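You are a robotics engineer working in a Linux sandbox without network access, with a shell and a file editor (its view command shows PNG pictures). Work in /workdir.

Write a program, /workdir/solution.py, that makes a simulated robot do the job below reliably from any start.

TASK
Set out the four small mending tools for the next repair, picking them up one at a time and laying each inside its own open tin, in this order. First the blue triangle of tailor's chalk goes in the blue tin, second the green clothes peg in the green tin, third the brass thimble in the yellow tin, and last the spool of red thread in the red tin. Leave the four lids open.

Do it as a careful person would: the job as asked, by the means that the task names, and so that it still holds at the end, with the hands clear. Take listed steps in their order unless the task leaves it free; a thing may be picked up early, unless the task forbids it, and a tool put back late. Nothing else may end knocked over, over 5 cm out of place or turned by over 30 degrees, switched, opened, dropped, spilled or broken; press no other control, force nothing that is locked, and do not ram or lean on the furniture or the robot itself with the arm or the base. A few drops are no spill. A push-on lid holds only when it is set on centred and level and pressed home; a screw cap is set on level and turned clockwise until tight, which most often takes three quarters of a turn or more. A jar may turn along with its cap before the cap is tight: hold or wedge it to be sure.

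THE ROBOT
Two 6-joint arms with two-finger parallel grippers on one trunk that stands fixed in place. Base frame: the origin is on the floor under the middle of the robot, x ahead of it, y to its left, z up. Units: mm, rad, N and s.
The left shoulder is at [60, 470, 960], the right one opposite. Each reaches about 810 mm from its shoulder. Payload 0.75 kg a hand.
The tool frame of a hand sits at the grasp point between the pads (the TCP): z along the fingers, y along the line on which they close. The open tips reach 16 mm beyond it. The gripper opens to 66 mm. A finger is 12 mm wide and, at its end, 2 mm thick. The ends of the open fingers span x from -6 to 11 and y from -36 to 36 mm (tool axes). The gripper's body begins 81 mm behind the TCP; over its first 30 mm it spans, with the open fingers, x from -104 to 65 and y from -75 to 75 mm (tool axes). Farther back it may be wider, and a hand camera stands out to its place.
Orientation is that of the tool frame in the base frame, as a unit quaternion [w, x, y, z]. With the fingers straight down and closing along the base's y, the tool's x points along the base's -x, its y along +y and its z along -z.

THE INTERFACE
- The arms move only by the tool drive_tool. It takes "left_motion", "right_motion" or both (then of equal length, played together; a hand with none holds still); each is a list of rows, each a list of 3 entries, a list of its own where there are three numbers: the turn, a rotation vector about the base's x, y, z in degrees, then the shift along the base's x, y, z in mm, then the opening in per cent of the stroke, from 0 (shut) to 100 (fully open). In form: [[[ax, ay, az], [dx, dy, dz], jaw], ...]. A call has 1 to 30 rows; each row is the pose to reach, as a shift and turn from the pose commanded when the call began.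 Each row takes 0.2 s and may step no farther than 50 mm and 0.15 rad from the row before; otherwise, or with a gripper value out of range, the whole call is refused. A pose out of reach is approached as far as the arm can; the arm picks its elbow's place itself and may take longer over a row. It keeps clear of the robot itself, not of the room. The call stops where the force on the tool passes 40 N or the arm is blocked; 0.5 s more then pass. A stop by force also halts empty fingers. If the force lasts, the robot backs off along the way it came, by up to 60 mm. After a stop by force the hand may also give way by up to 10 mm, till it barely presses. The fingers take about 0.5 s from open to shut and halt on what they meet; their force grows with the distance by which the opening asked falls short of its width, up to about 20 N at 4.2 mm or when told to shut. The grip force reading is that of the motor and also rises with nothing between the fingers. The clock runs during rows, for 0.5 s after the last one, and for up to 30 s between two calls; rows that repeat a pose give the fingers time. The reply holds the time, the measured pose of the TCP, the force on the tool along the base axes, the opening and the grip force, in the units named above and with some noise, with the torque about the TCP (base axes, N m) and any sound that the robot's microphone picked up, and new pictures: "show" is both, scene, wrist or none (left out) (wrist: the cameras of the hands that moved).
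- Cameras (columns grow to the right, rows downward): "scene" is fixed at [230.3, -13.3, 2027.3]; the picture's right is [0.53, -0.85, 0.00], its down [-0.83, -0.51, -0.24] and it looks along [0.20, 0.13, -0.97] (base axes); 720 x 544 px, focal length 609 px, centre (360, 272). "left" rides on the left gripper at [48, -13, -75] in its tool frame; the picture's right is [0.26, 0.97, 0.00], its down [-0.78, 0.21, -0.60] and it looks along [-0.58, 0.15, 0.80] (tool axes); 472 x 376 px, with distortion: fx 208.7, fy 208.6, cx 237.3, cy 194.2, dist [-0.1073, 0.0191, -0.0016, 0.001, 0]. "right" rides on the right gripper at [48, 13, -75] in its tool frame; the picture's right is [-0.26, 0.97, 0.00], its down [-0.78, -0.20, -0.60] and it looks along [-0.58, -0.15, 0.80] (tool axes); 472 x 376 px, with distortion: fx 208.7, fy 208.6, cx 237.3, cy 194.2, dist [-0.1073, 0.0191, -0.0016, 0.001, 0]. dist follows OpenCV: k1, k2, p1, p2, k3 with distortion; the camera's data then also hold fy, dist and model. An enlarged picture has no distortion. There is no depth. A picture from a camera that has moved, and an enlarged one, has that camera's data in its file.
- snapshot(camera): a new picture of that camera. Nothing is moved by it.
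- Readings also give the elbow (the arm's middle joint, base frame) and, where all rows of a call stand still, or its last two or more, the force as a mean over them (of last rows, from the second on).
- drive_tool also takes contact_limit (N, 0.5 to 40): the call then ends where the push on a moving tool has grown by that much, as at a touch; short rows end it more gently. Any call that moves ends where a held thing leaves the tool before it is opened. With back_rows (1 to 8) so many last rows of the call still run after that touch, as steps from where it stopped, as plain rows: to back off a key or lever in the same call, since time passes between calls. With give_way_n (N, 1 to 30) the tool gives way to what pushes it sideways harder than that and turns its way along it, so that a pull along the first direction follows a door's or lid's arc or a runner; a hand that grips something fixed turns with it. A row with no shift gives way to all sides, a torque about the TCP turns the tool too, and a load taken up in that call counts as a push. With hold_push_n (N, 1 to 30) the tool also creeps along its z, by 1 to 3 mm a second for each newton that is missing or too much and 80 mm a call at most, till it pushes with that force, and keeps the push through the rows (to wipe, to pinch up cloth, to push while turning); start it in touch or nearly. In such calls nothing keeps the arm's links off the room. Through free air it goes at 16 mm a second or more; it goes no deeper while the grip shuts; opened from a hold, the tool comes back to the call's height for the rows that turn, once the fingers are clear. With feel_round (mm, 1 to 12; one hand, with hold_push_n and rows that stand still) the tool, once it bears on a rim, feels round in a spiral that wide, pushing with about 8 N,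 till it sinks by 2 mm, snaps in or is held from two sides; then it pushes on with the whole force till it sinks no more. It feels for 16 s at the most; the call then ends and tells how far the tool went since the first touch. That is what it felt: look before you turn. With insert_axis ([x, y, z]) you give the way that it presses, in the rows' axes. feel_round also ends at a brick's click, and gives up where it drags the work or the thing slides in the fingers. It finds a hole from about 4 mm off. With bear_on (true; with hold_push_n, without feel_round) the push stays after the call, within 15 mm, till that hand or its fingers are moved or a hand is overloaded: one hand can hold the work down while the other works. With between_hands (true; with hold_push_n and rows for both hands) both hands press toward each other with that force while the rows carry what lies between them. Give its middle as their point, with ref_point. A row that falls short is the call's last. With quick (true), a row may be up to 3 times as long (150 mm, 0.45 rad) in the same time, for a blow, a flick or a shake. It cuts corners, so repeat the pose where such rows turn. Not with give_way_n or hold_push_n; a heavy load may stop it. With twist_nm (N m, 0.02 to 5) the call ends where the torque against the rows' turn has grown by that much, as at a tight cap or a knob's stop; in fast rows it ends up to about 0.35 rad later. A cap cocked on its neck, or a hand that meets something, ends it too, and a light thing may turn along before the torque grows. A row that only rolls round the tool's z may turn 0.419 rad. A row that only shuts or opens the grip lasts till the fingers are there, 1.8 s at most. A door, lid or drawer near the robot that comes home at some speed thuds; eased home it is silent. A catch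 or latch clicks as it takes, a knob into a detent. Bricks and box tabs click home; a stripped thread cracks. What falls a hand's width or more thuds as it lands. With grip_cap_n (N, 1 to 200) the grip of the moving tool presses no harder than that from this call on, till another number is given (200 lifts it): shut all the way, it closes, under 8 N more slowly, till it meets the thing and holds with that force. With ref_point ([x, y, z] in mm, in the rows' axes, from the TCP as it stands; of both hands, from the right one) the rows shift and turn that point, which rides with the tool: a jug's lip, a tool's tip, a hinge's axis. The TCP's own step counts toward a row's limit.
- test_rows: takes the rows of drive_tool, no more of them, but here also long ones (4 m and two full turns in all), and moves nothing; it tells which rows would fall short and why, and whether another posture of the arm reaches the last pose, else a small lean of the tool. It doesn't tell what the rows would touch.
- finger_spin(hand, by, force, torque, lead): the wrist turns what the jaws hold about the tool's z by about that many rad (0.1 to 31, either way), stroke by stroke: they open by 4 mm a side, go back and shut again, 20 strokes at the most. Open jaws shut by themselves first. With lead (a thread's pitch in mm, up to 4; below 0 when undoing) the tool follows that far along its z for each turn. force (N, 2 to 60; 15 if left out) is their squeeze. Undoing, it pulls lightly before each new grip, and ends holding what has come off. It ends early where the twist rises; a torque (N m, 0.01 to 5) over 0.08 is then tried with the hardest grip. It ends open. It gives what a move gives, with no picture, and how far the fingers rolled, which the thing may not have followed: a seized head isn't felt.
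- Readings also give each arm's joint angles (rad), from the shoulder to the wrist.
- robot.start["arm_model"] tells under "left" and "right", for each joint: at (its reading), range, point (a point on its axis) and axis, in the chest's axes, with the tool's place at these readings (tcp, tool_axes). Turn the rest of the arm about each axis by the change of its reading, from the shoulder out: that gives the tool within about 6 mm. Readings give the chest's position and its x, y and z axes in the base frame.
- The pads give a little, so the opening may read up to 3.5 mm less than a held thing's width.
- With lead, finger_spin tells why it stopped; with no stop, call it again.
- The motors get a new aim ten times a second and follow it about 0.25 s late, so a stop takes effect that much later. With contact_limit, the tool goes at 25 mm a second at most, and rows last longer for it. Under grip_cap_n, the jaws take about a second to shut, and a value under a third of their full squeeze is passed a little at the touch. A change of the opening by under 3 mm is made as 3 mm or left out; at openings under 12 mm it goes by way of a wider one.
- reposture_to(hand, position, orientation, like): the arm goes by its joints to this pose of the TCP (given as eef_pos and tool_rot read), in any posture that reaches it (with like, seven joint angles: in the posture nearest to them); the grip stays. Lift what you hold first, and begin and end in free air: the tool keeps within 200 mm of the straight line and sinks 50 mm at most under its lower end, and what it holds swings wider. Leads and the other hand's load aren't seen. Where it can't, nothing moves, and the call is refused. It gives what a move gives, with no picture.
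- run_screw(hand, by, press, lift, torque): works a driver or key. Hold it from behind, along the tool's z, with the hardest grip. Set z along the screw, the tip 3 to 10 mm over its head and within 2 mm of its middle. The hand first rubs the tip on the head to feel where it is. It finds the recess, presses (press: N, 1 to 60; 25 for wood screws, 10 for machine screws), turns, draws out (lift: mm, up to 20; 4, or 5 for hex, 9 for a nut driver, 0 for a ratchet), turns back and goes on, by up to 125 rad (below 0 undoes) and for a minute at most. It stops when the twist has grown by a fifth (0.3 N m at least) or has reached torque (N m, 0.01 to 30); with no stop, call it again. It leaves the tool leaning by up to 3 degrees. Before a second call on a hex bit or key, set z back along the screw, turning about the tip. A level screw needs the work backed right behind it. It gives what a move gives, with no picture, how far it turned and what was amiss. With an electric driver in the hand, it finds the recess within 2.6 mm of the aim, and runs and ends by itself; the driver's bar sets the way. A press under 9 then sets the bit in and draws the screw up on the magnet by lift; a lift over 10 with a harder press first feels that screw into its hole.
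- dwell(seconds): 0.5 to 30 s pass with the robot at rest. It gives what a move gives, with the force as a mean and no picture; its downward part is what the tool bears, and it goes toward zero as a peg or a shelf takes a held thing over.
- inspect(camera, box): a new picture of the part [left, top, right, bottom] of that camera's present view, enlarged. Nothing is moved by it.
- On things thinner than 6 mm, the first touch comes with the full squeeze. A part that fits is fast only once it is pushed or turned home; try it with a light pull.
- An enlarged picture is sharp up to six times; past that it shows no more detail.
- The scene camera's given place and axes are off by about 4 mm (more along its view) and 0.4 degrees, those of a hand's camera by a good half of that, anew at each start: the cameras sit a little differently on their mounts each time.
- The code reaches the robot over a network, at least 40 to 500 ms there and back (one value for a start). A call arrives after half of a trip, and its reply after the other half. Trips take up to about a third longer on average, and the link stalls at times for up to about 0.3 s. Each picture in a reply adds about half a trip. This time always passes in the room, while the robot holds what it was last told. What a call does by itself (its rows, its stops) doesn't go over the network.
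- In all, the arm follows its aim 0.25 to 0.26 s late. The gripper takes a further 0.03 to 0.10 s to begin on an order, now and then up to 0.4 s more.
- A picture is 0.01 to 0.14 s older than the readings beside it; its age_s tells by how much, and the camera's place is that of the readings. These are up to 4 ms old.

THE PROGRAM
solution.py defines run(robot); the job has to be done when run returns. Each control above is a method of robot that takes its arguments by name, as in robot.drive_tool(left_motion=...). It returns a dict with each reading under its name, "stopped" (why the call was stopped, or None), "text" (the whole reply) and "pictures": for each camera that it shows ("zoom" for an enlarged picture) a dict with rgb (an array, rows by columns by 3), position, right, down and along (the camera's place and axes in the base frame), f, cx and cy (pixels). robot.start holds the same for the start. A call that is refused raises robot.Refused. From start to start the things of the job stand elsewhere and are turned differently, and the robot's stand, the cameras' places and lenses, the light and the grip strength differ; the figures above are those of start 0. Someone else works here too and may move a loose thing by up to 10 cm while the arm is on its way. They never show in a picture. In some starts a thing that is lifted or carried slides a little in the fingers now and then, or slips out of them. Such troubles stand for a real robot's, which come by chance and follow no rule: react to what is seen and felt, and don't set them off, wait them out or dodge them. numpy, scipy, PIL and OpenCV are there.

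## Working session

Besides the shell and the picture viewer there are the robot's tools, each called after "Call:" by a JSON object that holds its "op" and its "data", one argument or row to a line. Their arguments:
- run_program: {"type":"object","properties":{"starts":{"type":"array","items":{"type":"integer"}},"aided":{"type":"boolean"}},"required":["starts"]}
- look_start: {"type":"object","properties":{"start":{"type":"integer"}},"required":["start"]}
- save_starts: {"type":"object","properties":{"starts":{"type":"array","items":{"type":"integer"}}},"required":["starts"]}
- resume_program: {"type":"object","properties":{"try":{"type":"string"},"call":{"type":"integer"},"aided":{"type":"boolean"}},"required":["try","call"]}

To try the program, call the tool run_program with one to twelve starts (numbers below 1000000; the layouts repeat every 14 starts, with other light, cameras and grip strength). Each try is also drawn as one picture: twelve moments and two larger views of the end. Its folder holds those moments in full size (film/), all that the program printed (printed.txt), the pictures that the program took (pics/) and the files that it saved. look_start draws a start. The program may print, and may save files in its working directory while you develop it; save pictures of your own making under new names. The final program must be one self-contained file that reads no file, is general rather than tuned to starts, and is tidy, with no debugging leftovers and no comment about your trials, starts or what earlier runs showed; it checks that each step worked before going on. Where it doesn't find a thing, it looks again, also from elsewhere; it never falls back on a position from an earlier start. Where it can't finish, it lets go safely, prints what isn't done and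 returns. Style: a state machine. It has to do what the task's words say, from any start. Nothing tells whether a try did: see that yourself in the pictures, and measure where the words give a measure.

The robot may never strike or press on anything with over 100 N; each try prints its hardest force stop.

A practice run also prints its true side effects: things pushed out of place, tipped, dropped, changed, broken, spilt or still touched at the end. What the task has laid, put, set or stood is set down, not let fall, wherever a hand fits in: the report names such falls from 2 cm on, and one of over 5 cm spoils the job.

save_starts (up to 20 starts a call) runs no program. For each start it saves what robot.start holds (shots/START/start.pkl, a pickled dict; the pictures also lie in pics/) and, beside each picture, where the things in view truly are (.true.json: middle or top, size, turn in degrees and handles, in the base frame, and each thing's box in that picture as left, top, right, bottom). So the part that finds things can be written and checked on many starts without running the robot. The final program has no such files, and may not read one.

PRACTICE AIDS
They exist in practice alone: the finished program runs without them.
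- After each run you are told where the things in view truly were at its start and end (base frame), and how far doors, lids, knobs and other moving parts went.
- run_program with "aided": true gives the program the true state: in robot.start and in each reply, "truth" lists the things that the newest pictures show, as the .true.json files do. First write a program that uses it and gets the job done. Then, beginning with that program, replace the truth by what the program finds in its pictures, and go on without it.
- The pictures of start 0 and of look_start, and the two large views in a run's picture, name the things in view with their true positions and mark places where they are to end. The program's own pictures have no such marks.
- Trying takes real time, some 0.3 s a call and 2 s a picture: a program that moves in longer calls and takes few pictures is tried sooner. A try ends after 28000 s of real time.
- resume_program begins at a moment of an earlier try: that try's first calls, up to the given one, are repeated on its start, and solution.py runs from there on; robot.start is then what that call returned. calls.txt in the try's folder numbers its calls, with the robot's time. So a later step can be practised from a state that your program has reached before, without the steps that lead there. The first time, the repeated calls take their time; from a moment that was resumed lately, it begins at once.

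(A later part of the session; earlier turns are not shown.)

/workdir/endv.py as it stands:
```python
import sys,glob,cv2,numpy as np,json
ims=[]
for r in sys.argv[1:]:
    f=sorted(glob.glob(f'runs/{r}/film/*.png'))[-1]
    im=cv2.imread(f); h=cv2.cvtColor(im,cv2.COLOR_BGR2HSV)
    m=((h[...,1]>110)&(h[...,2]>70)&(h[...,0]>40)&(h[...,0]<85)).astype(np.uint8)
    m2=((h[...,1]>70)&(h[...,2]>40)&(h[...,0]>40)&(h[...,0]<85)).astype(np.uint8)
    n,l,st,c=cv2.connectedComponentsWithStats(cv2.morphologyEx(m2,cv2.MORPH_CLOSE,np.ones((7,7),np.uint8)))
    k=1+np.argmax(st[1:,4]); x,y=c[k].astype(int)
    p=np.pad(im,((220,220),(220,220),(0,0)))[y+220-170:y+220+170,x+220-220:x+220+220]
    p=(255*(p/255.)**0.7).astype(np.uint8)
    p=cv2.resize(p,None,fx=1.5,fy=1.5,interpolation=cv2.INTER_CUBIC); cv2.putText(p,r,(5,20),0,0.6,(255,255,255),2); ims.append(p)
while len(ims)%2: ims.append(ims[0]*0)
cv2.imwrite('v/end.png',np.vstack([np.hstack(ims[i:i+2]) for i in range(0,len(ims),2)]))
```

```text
truly, at the start (base frame, mm): tailors chalk middle [375.0, 198.0, 928.0], turned 124.0 degrees; blue hinged tin top [485.0, 210.0, 929.0], turned -90.0 degrees; clothes peg middle [379.0, 40.0, 930.0], turned -90.0 degrees; green hinged tin top [485.0, 50.0, 929.0], turned -90.0 degrees; thimble middle [375.0, -100.0, 935.0], turned -90.0 degrees; yellow hinged tin top [485.0, -110.0, 929.0], turned -90.0 degrees; thread spool middle [388.0, -228.0, 947.0], turned 119.0 degrees; red hinged tin top [485.0, -270.0, 929.0], turned -90.0 degrees; peg leg ag middle [371.0, 43.0, 930.0], turned to -0.0 degrees (shut 0.0, open 17.0); yellow hinged tin lid middle [547.0, -110.0, 1031.0], turned to 105.0 degrees (shut 0.0, open 105.0); red hinged tin lid middle [547.0, -270.0, 1031.0], turned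 to 105.0 degrees (shut 0.0, open 105.0); yellow hinged tin middle [485.0, -110.0, 955.0], turned -90.0 degrees; red hinged tin middle [485.0, -270.0, 955.0], turned -90.0 degrees; green hinged tin lid middle [547.0, 50.0, 1031.0], turned to 105.0 degrees (shut 0.0, open 105.0); green hinged tin middle [485.0, 50.0, 955.0], turned -90.0 degrees; blue hinged tin lid middle [547.0, 210.0, 1031.0], turned to 105.0 degrees (shut 0.0, open 105.0)
truly, at the end (base frame, mm): tailors chalk middle [489.0, 211.0, 932.0], turned 124.0 degrees; blue hinged tin top [486.0, 207.0, 929.0], turned -90.0 degrees; clothes peg middle [483.0, 57.0, 934.0], turned 180.0 degrees; green hinged tin top [482.0, 56.0, 929.0], turned -90.0 degrees; thimble middle [502.0, -114.0, 939.0], turned -81.0 degrees; yellow hinged tin top [485.0, -110.0, 929.0], turned -90.0 degrees; thread spool middle [494.0, -271.0, 951.0], turned 131.0 degrees; red hinged tin top [485.0, -270.0, 929.0], turned -90.0 degrees; red hinged tin lid middle [547.0, -270.0, 1031.0], turned to 105.0 degrees (shut 0.0, open 105.0); red hinged tin middle [485.0, -270.0, 955.0], turned -90.0 degrees; yellow duster middle [483.0, -861.0, 926.0], its own corners [[364.0, -781.0, 926.0], [399.0, -975.0, 926.0], [595.0, -940.0, 926.0], [560.0, -746.0, 926.0]], 100% lying open
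truly, parts that move: peg leg ag turns from 0 (shut) to 17 (open) degrees: -0 at the start, -0 to -0 on the way, -0 at the end; yellow hinged tin lid turns from 0 (shut) to 105 (open) degrees: 105 at the start, 105 to 105 on the way, 105 at the end; red hinged tin lid turns from 0 (shut) to 105 (open) degrees: 105 at the start, 105 to 105 on the way, 105 at the end; green hinged tin lid turns from 0 (shut) to 105 (open) degrees: 105 at the start, 105 to 105 on the way, 105 at the end; blue hinged tin lid turns from 0 (shut) to 105 (open) degrees: 105 at the start, 104.8 to 105 on the way, 104.9 at the end; peg leg cm turns from 0 (shut) to 17 (open) degrees: -0 at the start, -0 to -0 on the way, -0 at the end; peg leg cj turns from 0 (shut) to 17 (open) degrees: -0 at the start, -0 to -0 on the way, -0 at the end; peg leg ck turns from 0 (shut) to 17 (open) degrees: -0 at the start, -0 to -0 on the way, -0 at the end

start 232: the program ran to its end; ended at 349 s after 243 calls; force stops 0; side effects: none; picture: runs/022_start232/film.png
truly, at the start (base frame, mm): tailors chalk middle [398.0, 251.0, 928.0], turned -108.0 degrees; blue hinged tin top [485.0, 210.0, 929.0], turned -90.0 degrees; clothes peg middle [379.0, 40.0, 930.0], turned -90.0 degrees; green hinged tin top [485.0, 50.0, 929.0], turned -90.0 degrees; thimble middle [347.0, -116.0, 935.0], turned 3.0 degrees; yellow hinged tin top [485.0, -110.0, 929.0], turned -90.0 degrees; thread spool middle [375.0, -230.0, 947.0], turned -90.0 degrees; red hinged tin top [485.0, -270.0, 929.0], turned -90.0 degrees; peg leg ag middle [371.0, 43.0, 930.0], turned to -0.0 degrees (shut 0.0, open 17.0); yellow hinged tin lid middle [547.0, -110.0, 1031.0], turned to 105.0 degrees (shut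 0.0, open 105.0); yellow hinged tin middle [485.0, -110.0, 955.0], turned -90.0 degrees; green hinged tin lid middle [547.0, 50.0, 1031.0], turned to 105.0 degrees (shut 0.0, open 105.0); green hinged tin middle [485.0, 50.0, 955.0], turned -90.0 degrees; blue hinged tin lid middle [547.0, 210.0, 1031.0], turned to 105.0 degrees (shut 0.0, open 105.0); blue hinged tin middle [485.0, 210.0, 955.0], turned -90.0 degrees; red hinged tin lid middle [547.0, -270.0, 1031.0], turned to 105.0 degrees (shut 0.0, open 105.0)
truly, at the end (base frame, mm): tailors chalk middle [500.0, 211.0, 932.0], turned -114.0 degrees; blue hinged tin top [486.0, 207.0, 929.0], turned -90.0 degrees; clothes peg middle [483.0, 58.0, 934.0], turned 180.0 degrees; green hinged tin top [484.0, 56.0, 929.0], turned -90.0 degrees; thimble middle [499.0, -110.0, 939.0], turned 36.0 degrees; yellow hinged tin top [486.0, -107.0, 929.0], turned -90.0 degrees; thread spool middle [491.0, -269.0, 951.0], turned -77.0 degrees; red hinged tin top [485.0, -270.0, 929.0], turned -90.0 degrees; red hinged tin lid middle [547.0, -270.0, 1031.0], turned to 105.0 degrees (shut 0.0, open 105.0); red hinged tin middle [485.0, -270.0, 955.0], turned -90.0 degrees; yellow duster middle [482.0, -862.0, 926.0], its own corners [[364.0, -781.0, 926.0], [399.0, -975.0, 926.0], [595.0, -940.0, 926.0], [559.0, -746.0, 926.0]], 100% lying open
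truly, parts that move: peg leg ag turns from 0 (shut) to 17 (open) degrees: -0 at the start, -0 to -0 on the way, -0 at the end; yellow hinged tin lid turns from 0 (shut) to 105 (open) degrees: 105 at the start, 104.9 to 105 on the way, 104.9 at the end; green hinged tin lid turns from 0 (shut) to 105 (open) degrees: 105 at the start, 105 to 105 on the way, 105 at the end; blue hinged tin lid turns from 0 (shut) to 105 (open) degrees: 105 at the start, 105 to 105 on the way, 105 at the end; red hinged tin lid turns from 0 (shut) to 105 (open) degrees: 105 at the start, 105 to 105 on the way, 105 at the end; cells drawer slides from 0 (shut) to 460 (open) mm: 0 at the start, 0 to 0 on the way, 0 at the end; peg leg cm turns from 0 (shut) to 17 (open) degrees: -0 at the start, -0 to -0 on the way, -0 at the end; peg leg cj turns from 0 (shut) to 17 (open) degrees: -0 at the start, -0 to -0 on the way, -0 at the end

start 233: the program ran to its end; ended at 295 s after 241 calls; force stops 0; side effects: none; picture: runs/022_start233/film.png
truly, at the start (base frame, mm): tailors chalk middle [239.0, 150.0, 928.0], turned 169.0 degrees; blue hinged tin top [385.0, 210.0, 929.0], turned -90.0 degrees; clothes peg middle [279.0, 40.0, 930.0], turned -90.0 degrees; green hinged tin top [385.0, 50.0, 929.0], turned -90.0 degrees; thimble middle [275.0, -100.0, 935.0], turned -90.0 degrees; yellow hinged tin top [385.0, -110.0, 929.0], turned -90.0 degrees; thread spool middle [284.0, -227.0, 947.0], turned -168.0 degrees; red hinged tin top [385.0, -270.0, 929.0], turned -90.0 degrees; yellow hinged tin lid middle [447.0, -110.0, 1031.0], turned to 105.0 degrees (shut 0.0, open 105.0); yellow hinged tin middle [385.0, -110.0, 955.0], turned -90.0 degrees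; red hinged tin lid middle [447.0, -270.0, 1031.0], turned to 105.0 degrees (shut 0.0, open 105.0); green hinged tin lid middle [447.0, 50.0, 1031.0], turned to 105.0 degrees (shut 0.0, open 105.0); rechargeable cell middle [311.0, 641.0, 932.0], turned -96.0 degrees; red hinged tin middle [385.0, -270.0, 955.0], turned -90.0 degrees; peg leg ag middle [271.0, 43.0, 930.0], turned to -0.0 degrees (shut 0.0, open 17.0); rechargeable cell middle [361.0, 641.0, 932.0], turned -89.0 degrees
truly, at the end (base frame, mm): tailors chalk middle [385.0, 211.0, 932.0], turned 124.0 degrees; blue hinged tin top [385.0, 208.0, 929.0], turned -90.0 degrees; clothes peg middle [387.0, 44.0, 934.0], turned -176.0 degrees; green hinged tin top [386.0, 44.0, 929.0], turned -90.0 degrees; thimble middle [399.0, -112.0, 939.0], turned -102.0 degrees; yellow hinged tin top [386.0, -108.0, 929.0], turned -90.0 degrees; thread spool middle [390.0, -270.0, 951.0], turned -157.0 degrees; red hinged tin top [385.0, -270.0, 929.0], turned -90.0 degrees; red hinged tin lid middle [447.0, -270.0, 1031.0], turned to 105.0 degrees (shut 0.0, open 105.0); red hinged tin middle [385.0, -270.0, 955.0], turned -90.0 degrees; measuring jug middle [560.0, -737.0, 983.0], turned -120.0 degrees; detergent cup middle [600.0, -580.0, 958.0], turned -90.0 degrees; peg leg cm middle [554.0, -396.0, 936.0], turned to -0.0 degrees (shut 0.0, open 17.0); clothes peg middle [563.0, -398.0, 936.0], turned -87.0 degrees; blue hinged tin lid middle [447.0, 209.0, 1031.0], turned to 105.0 degrees (shut 0.0, open 105.0); yellow duster middle [383.0, -861.0, 926.0], its own corners [[264.0, -781.0, 926.0], [299.0, -975.0, 926.0], [495.0, -940.0, 926.0], [460.0, -746.0, 926.0]], 100% lying open
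truly, parts that move: yellow hinged tin lid turns from 0 (shut) to 105 (open) degrees: 105 at the start, 104.8 to 105 on the way, 104.8 at the end; red hinged tin lid turns from 0 (shut) to 105 (open) degrees: 105 at the start, 105 to 105 on the way, 105 at the end; green hinged tin lid turns from 0 (shut) to 105 (open) degrees: 105 at the start, 104.9 to 105 on the way, 104.9 at the end; peg leg ag turns from 0 (shut) to 17 (open) degrees: -0 at the start, -0 to -0 on the way, -0 at the end; leak alarm switch turns from 0 (shut) to 36 (open) degrees: -0 at the start, -0 to -0 on the way, -0 at the end; blue hinged tin lid turns from 0 (shut) to 105 (open) degrees: 105 at the start, 104.9 to 105 on the way, 105 at the end; moisture meter switch turns from 0 (shut) to 36 (open) degrees: -0 at the start, -0 to -0 on the way, -0 at the end; peg leg cm turns from 0 (shut) to 17 (open) degrees: -0 at the start, -0 to -0 on the way, -0 at the end

start 234: the program ran to its end; ended at 305 s after 250 calls; force stops 0; side effects: none; picture: runs/022_start234/film.png
truly, at the start (base frame, mm): tailors chalk middle [366.0, 266.0, 928.0], turned -50.0 degrees; blue hinged tin top [485.0, 210.0, 929.0], turned -90.0 degrees; clothes peg middle [367.0, 40.0, 930.0], turned -86.0 degrees; green hinged tin top [485.0, 50.0, 929.0], turned -90.0 degrees; thimble middle [375.0, -100.0, 935.0], turned -90.0 degrees; yellow hinged tin top [485.0, -110.0, 929.0], turned -90.0 degrees; thread spool middle [375.0, -230.0, 947.0], turned -90.0 degrees; red hinged tin top [485.0, -270.0, 929.0], turned -90.0 degrees; peg leg ag middle [359.0, 43.0, 930.0], turned to -0.0 degrees (shut 0.0, open 17.0); yellow hinged tin lid middle [547.0, -110.0, 1031.0], turned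 to 105.0 degrees (shut 0.0, open 105.0); yellow hinged tin middle [485.0, -110.0, 955.0], turned -90.0 degrees; green hinged tin lid middle [547.0, 50.0, 1031.0], turned to 105.0 degrees (shut 0.0, open 105.0); green hinged tin middle [485.0, 50.0, 955.0], turned -90.0 degrees; blue hinged tin lid middle [547.0, 210.0, 1031.0], turned to 105.0 degrees (shut 0.0, open 105.0); blue hinged tin middle [485.0, 210.0, 955.0], turned -90.0 degrees; red hinged tin lid middle [547.0, -270.0, 1031.0], turned to 105.0 degrees (shut 0.0, open 105.0)
truly, at the end (base frame, mm): tailors chalk middle [498.0, 217.0, 932.0], turned -60.0 degrees; blue hinged tin top [485.0, 210.0, 929.0], turned -90.0 degrees; clothes peg middle [482.0, 55.0, 934.0], turned 178.0 degrees; green hinged tin top [483.0, 58.0, 929.0], turned -90.0 degrees; thimble middle [500.0, -112.0, 939.0], turned -82.0 degrees; yellow hinged tin top [486.0, -107.0, 929.0], turned -90.0 degrees; thread spool middle [491.0, -272.0, 951.0], turned -78.0 degrees; red hinged tin top [485.0, -270.0, 929.0], turned -90.0 degrees; red hinged tin lid middle [547.0, -270.0, 1031.0], turned to 105.0 degrees (shut 0.0, open 105.0); red hinged tin middle [485.0, -270.0, 955.0], turned -90.0 degrees; yellow duster middle [482.0, -862.0, 926.0], its own corners [[364.0, -781.0, 926.0], [399.0, -975.0, 926.0], [595.0, -940.0, 926.0], [559.0, -746.0, 926.0]], 100% lying open
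truly, parts that move: peg leg ag turns from 0 (shut) to 17 (open) degrees: -0 at the start, -0 to -0 on the way, -0 at the end; yellow hinged tin lid turns from 0 (shut) to 105 (open) degrees: 105 at the start, 105 to 105 on the way, 105 at the end; green hinged tin lid turns from 0 (shut) to 105 (open) degrees: 105 at the start, 105 to 105 on the way, 105 at the end; blue hinged tin lid turns from 0 (shut) to 105 (open) degrees: 105 at the start, 105 to 105 on the way, 105 at the end; red hinged tin lid turns from 0 (shut) to 105 (open) degrees: 105 at the start, 105 to 105 on the way, 105 at the end; cells drawer slides from 0 (shut) to 460 (open) mm: 0 at the start, 0 to 0 on the way, 0 at the end; peg leg cm turns from 0 (shut) to 17 (open) degrees: -0 at the start, -0 to -0 on the way, -0 at the end; peg leg cj turns from 0 (shut) to 17 (open) degrees: -0 at the start, -0 to -0 on the way, -0 at the end
GRIP: the tool lies otherwise than it was seen

start 235: the program ran to its end; ended at 292 s after 235 calls; force stops 0; side effects: none; picture: runs/022_start235/film.png
truly, at the start (base frame, mm): tailors chalk middle [336.0, 331.0, 928.0], turned 66.0 degrees; blue hinged tin top [435.0, 260.0, 929.0], turned -90.0 degrees; clothes peg middle [303.0, 93.0, 930.0], turned 87.0 degrees; green hinged tin top [435.0, 100.0, 929.0], turned -90.0 degrees; thimble middle [325.0, -50.0, 935.0], turned -90.0 degrees; yellow hinged tin top [435.0, -60.0, 929.0], turned -90.0 degrees; thread spool middle [325.0, -180.0, 947.0], turned -90.0 degrees; red hinged tin top [435.0, -220.0, 929.0], turned -90.0 degrees; green hinged tin lid middle [497.0, 100.0, 1031.0], turned to 105.0 degrees (shut 0.0, open 105.0); blue hinged tin lid middle [497.0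, 260.0, 1031.0], turned to 105.0 degrees (shut 0.0, open 105.0); peg leg ag middle [311.0, 90.0, 930.0], turned to -0.0 degrees (shut 0.0, open 17.0); green hinged tin middle [435.0, 100.0, 955.0], turned -90.0 degrees; blue hinged tin middle [435.0, 260.0, 955.0], turned -90.0 degrees; yellow hinged tin lid middle [497.0, -60.0, 1031.0], turned to 105.0 degrees (shut 0.0, open 105.0); yellow hinged tin middle [435.0, -60.0, 955.0], turned -90.0 degrees; red hinged tin lid middle [497.0, -220.0, 1031.0], turned to 105.0 degrees (shut 0.0, open 105.0)
truly, at the end (base frame, mm): tailors chalk middle [437.0, 257.0, 932.0], turned 121.0 degrees; blue hinged tin top [435.0, 257.0, 929.0], turned -90.0 degrees; clothes peg middle [432.0, 91.0, 934.0], turned -175.0 degrees; green hinged tin top [436.0, 96.0, 929.0], turned -90.0 degrees; thimble middle [446.0, -67.0, 939.0], turned -78.0 degrees; yellow hinged tin top [436.0, -57.0, 929.0], turned -90.0 degrees; thread spool middle [440.0, -224.0, 951.0], turned -107.0 degrees; red hinged tin top [435.0, -220.0, 929.0], turned -90.0 degrees; yellow duster middle [432.0, -812.0, 926.0], its own corners [[314.0, -731.0, 926.0], [349.0, -925.0, 926.0], [545.0, -890.0, 926.0], [509.0, -696.0, 926.0]], 100% lying open; blue hinged tin lid middle [497.0, 257.0, 1031.0], turned to 105.0 degrees (shut 0.0, open 105.0); measuring jug middle [610.0, -687.0, 983.0], turned -120.0 degrees; blue hinged tin middle [435.0, 257.0, 955.0], turned -90.0 degrees; detergent cup middle [650.0, -530.0, 958.0], turned -90.0 degrees; red hinged tin lid middle [497.0, -220.0, 1031.0], turned to 105.0 degrees (shut 0.0, open 105.0); red hinged tin middle [435.0, -220.0, 955.0], turned -90.0 degrees
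truly, parts that move: green hinged tin lid turns from 0 (shut) to 105 (open) degrees: 105 at the start, 105 to 105 on the way, 105 at the end; blue hinged tin lid turns from 0 (shut) to 105 (open) degrees: 105 at the start, 104.9 to 105 on the way, 105 at the end; peg leg ag turns from 0 (shut) to 17 (open) degrees: -0 at the start, -0 to -0 on the way, -0 at the end; yellow hinged tin lid turns from 0 (shut) to 105 (open) degrees: 105 at the start, 105 to 105 on the way, 105 at the end; red hinged tin lid turns from 0 (shut) to 105 (open) degrees: 105 at the start, 105 to 105 on the way, 105 at the end; tealights drawer slides from 0 (shut) to 460 (open) mm: 0 at the start, 0 to 0 on the way, 0 at the end; peg leg cm turns from 0 (shut) to 17 (open) degrees: -0 at the start, -0 to -0 on the way, -0 at the end; peg leg cj turns from 0 (shut) to 17 (open) degrees: -0 at the start, -0 to -0 on the way, -0 at the end
```

```bash
cd /workdir && cmp solution.py v/sol_022.py && echo same && wc -l solution.py && python3 -c "import ast;ast.parse(open('solution.py').read());print('ok')" && grep -n -E "open\(|truth|pickle|imwrite|np\.save|np\.load|start [0-9]" solution.py; python3 endv.py 022_start238 022_start230 022_start226 022_start234; ls v/end.png
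```

```text
same
1731 solution.py
ok
v/end.png
```

View /workdir/v/end.png

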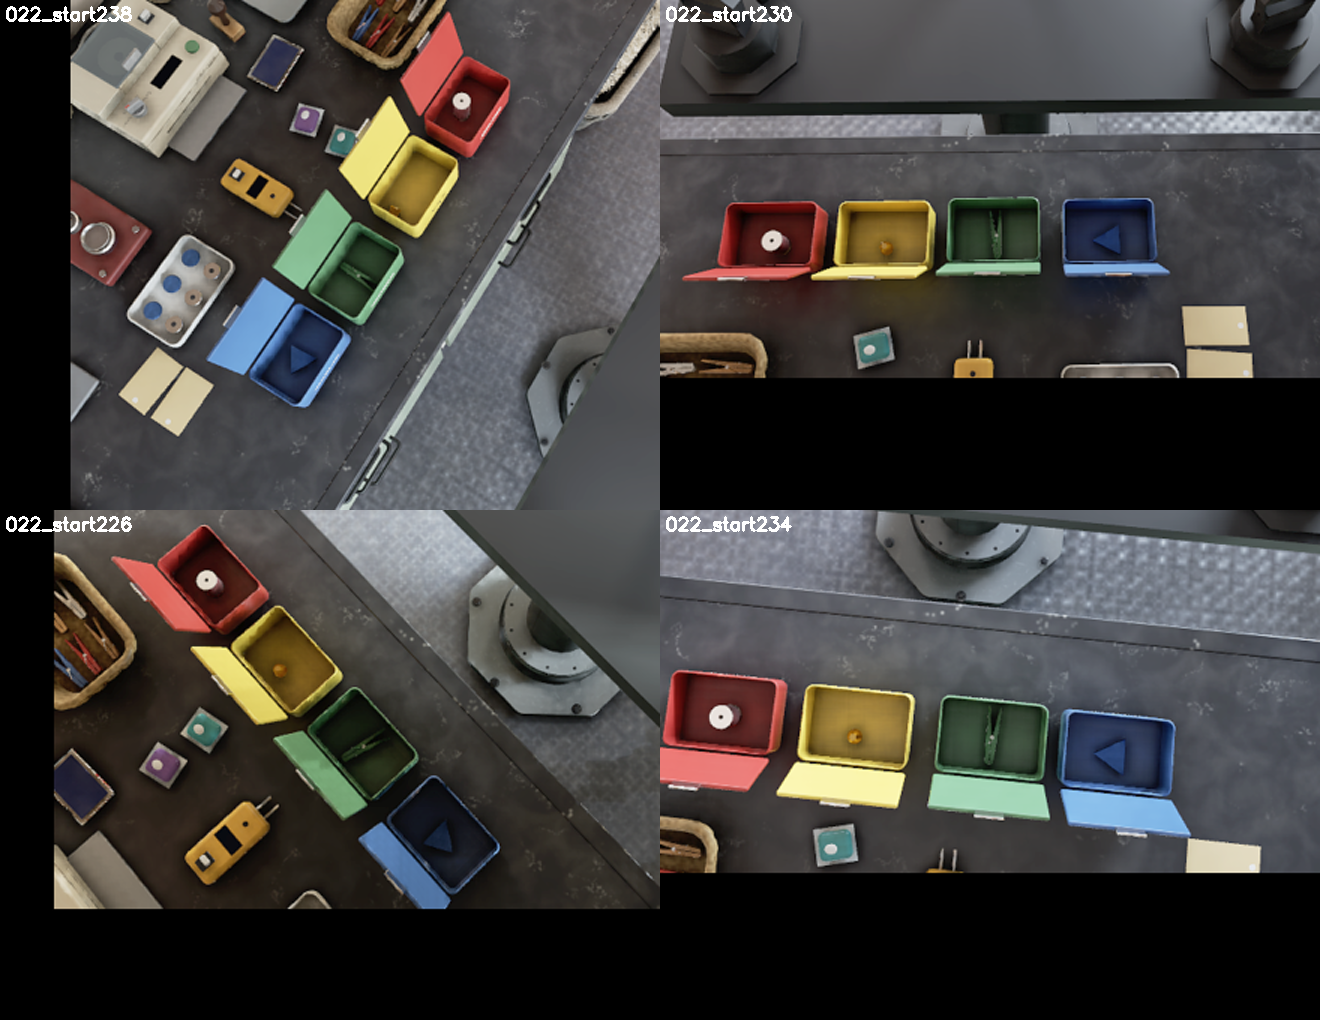

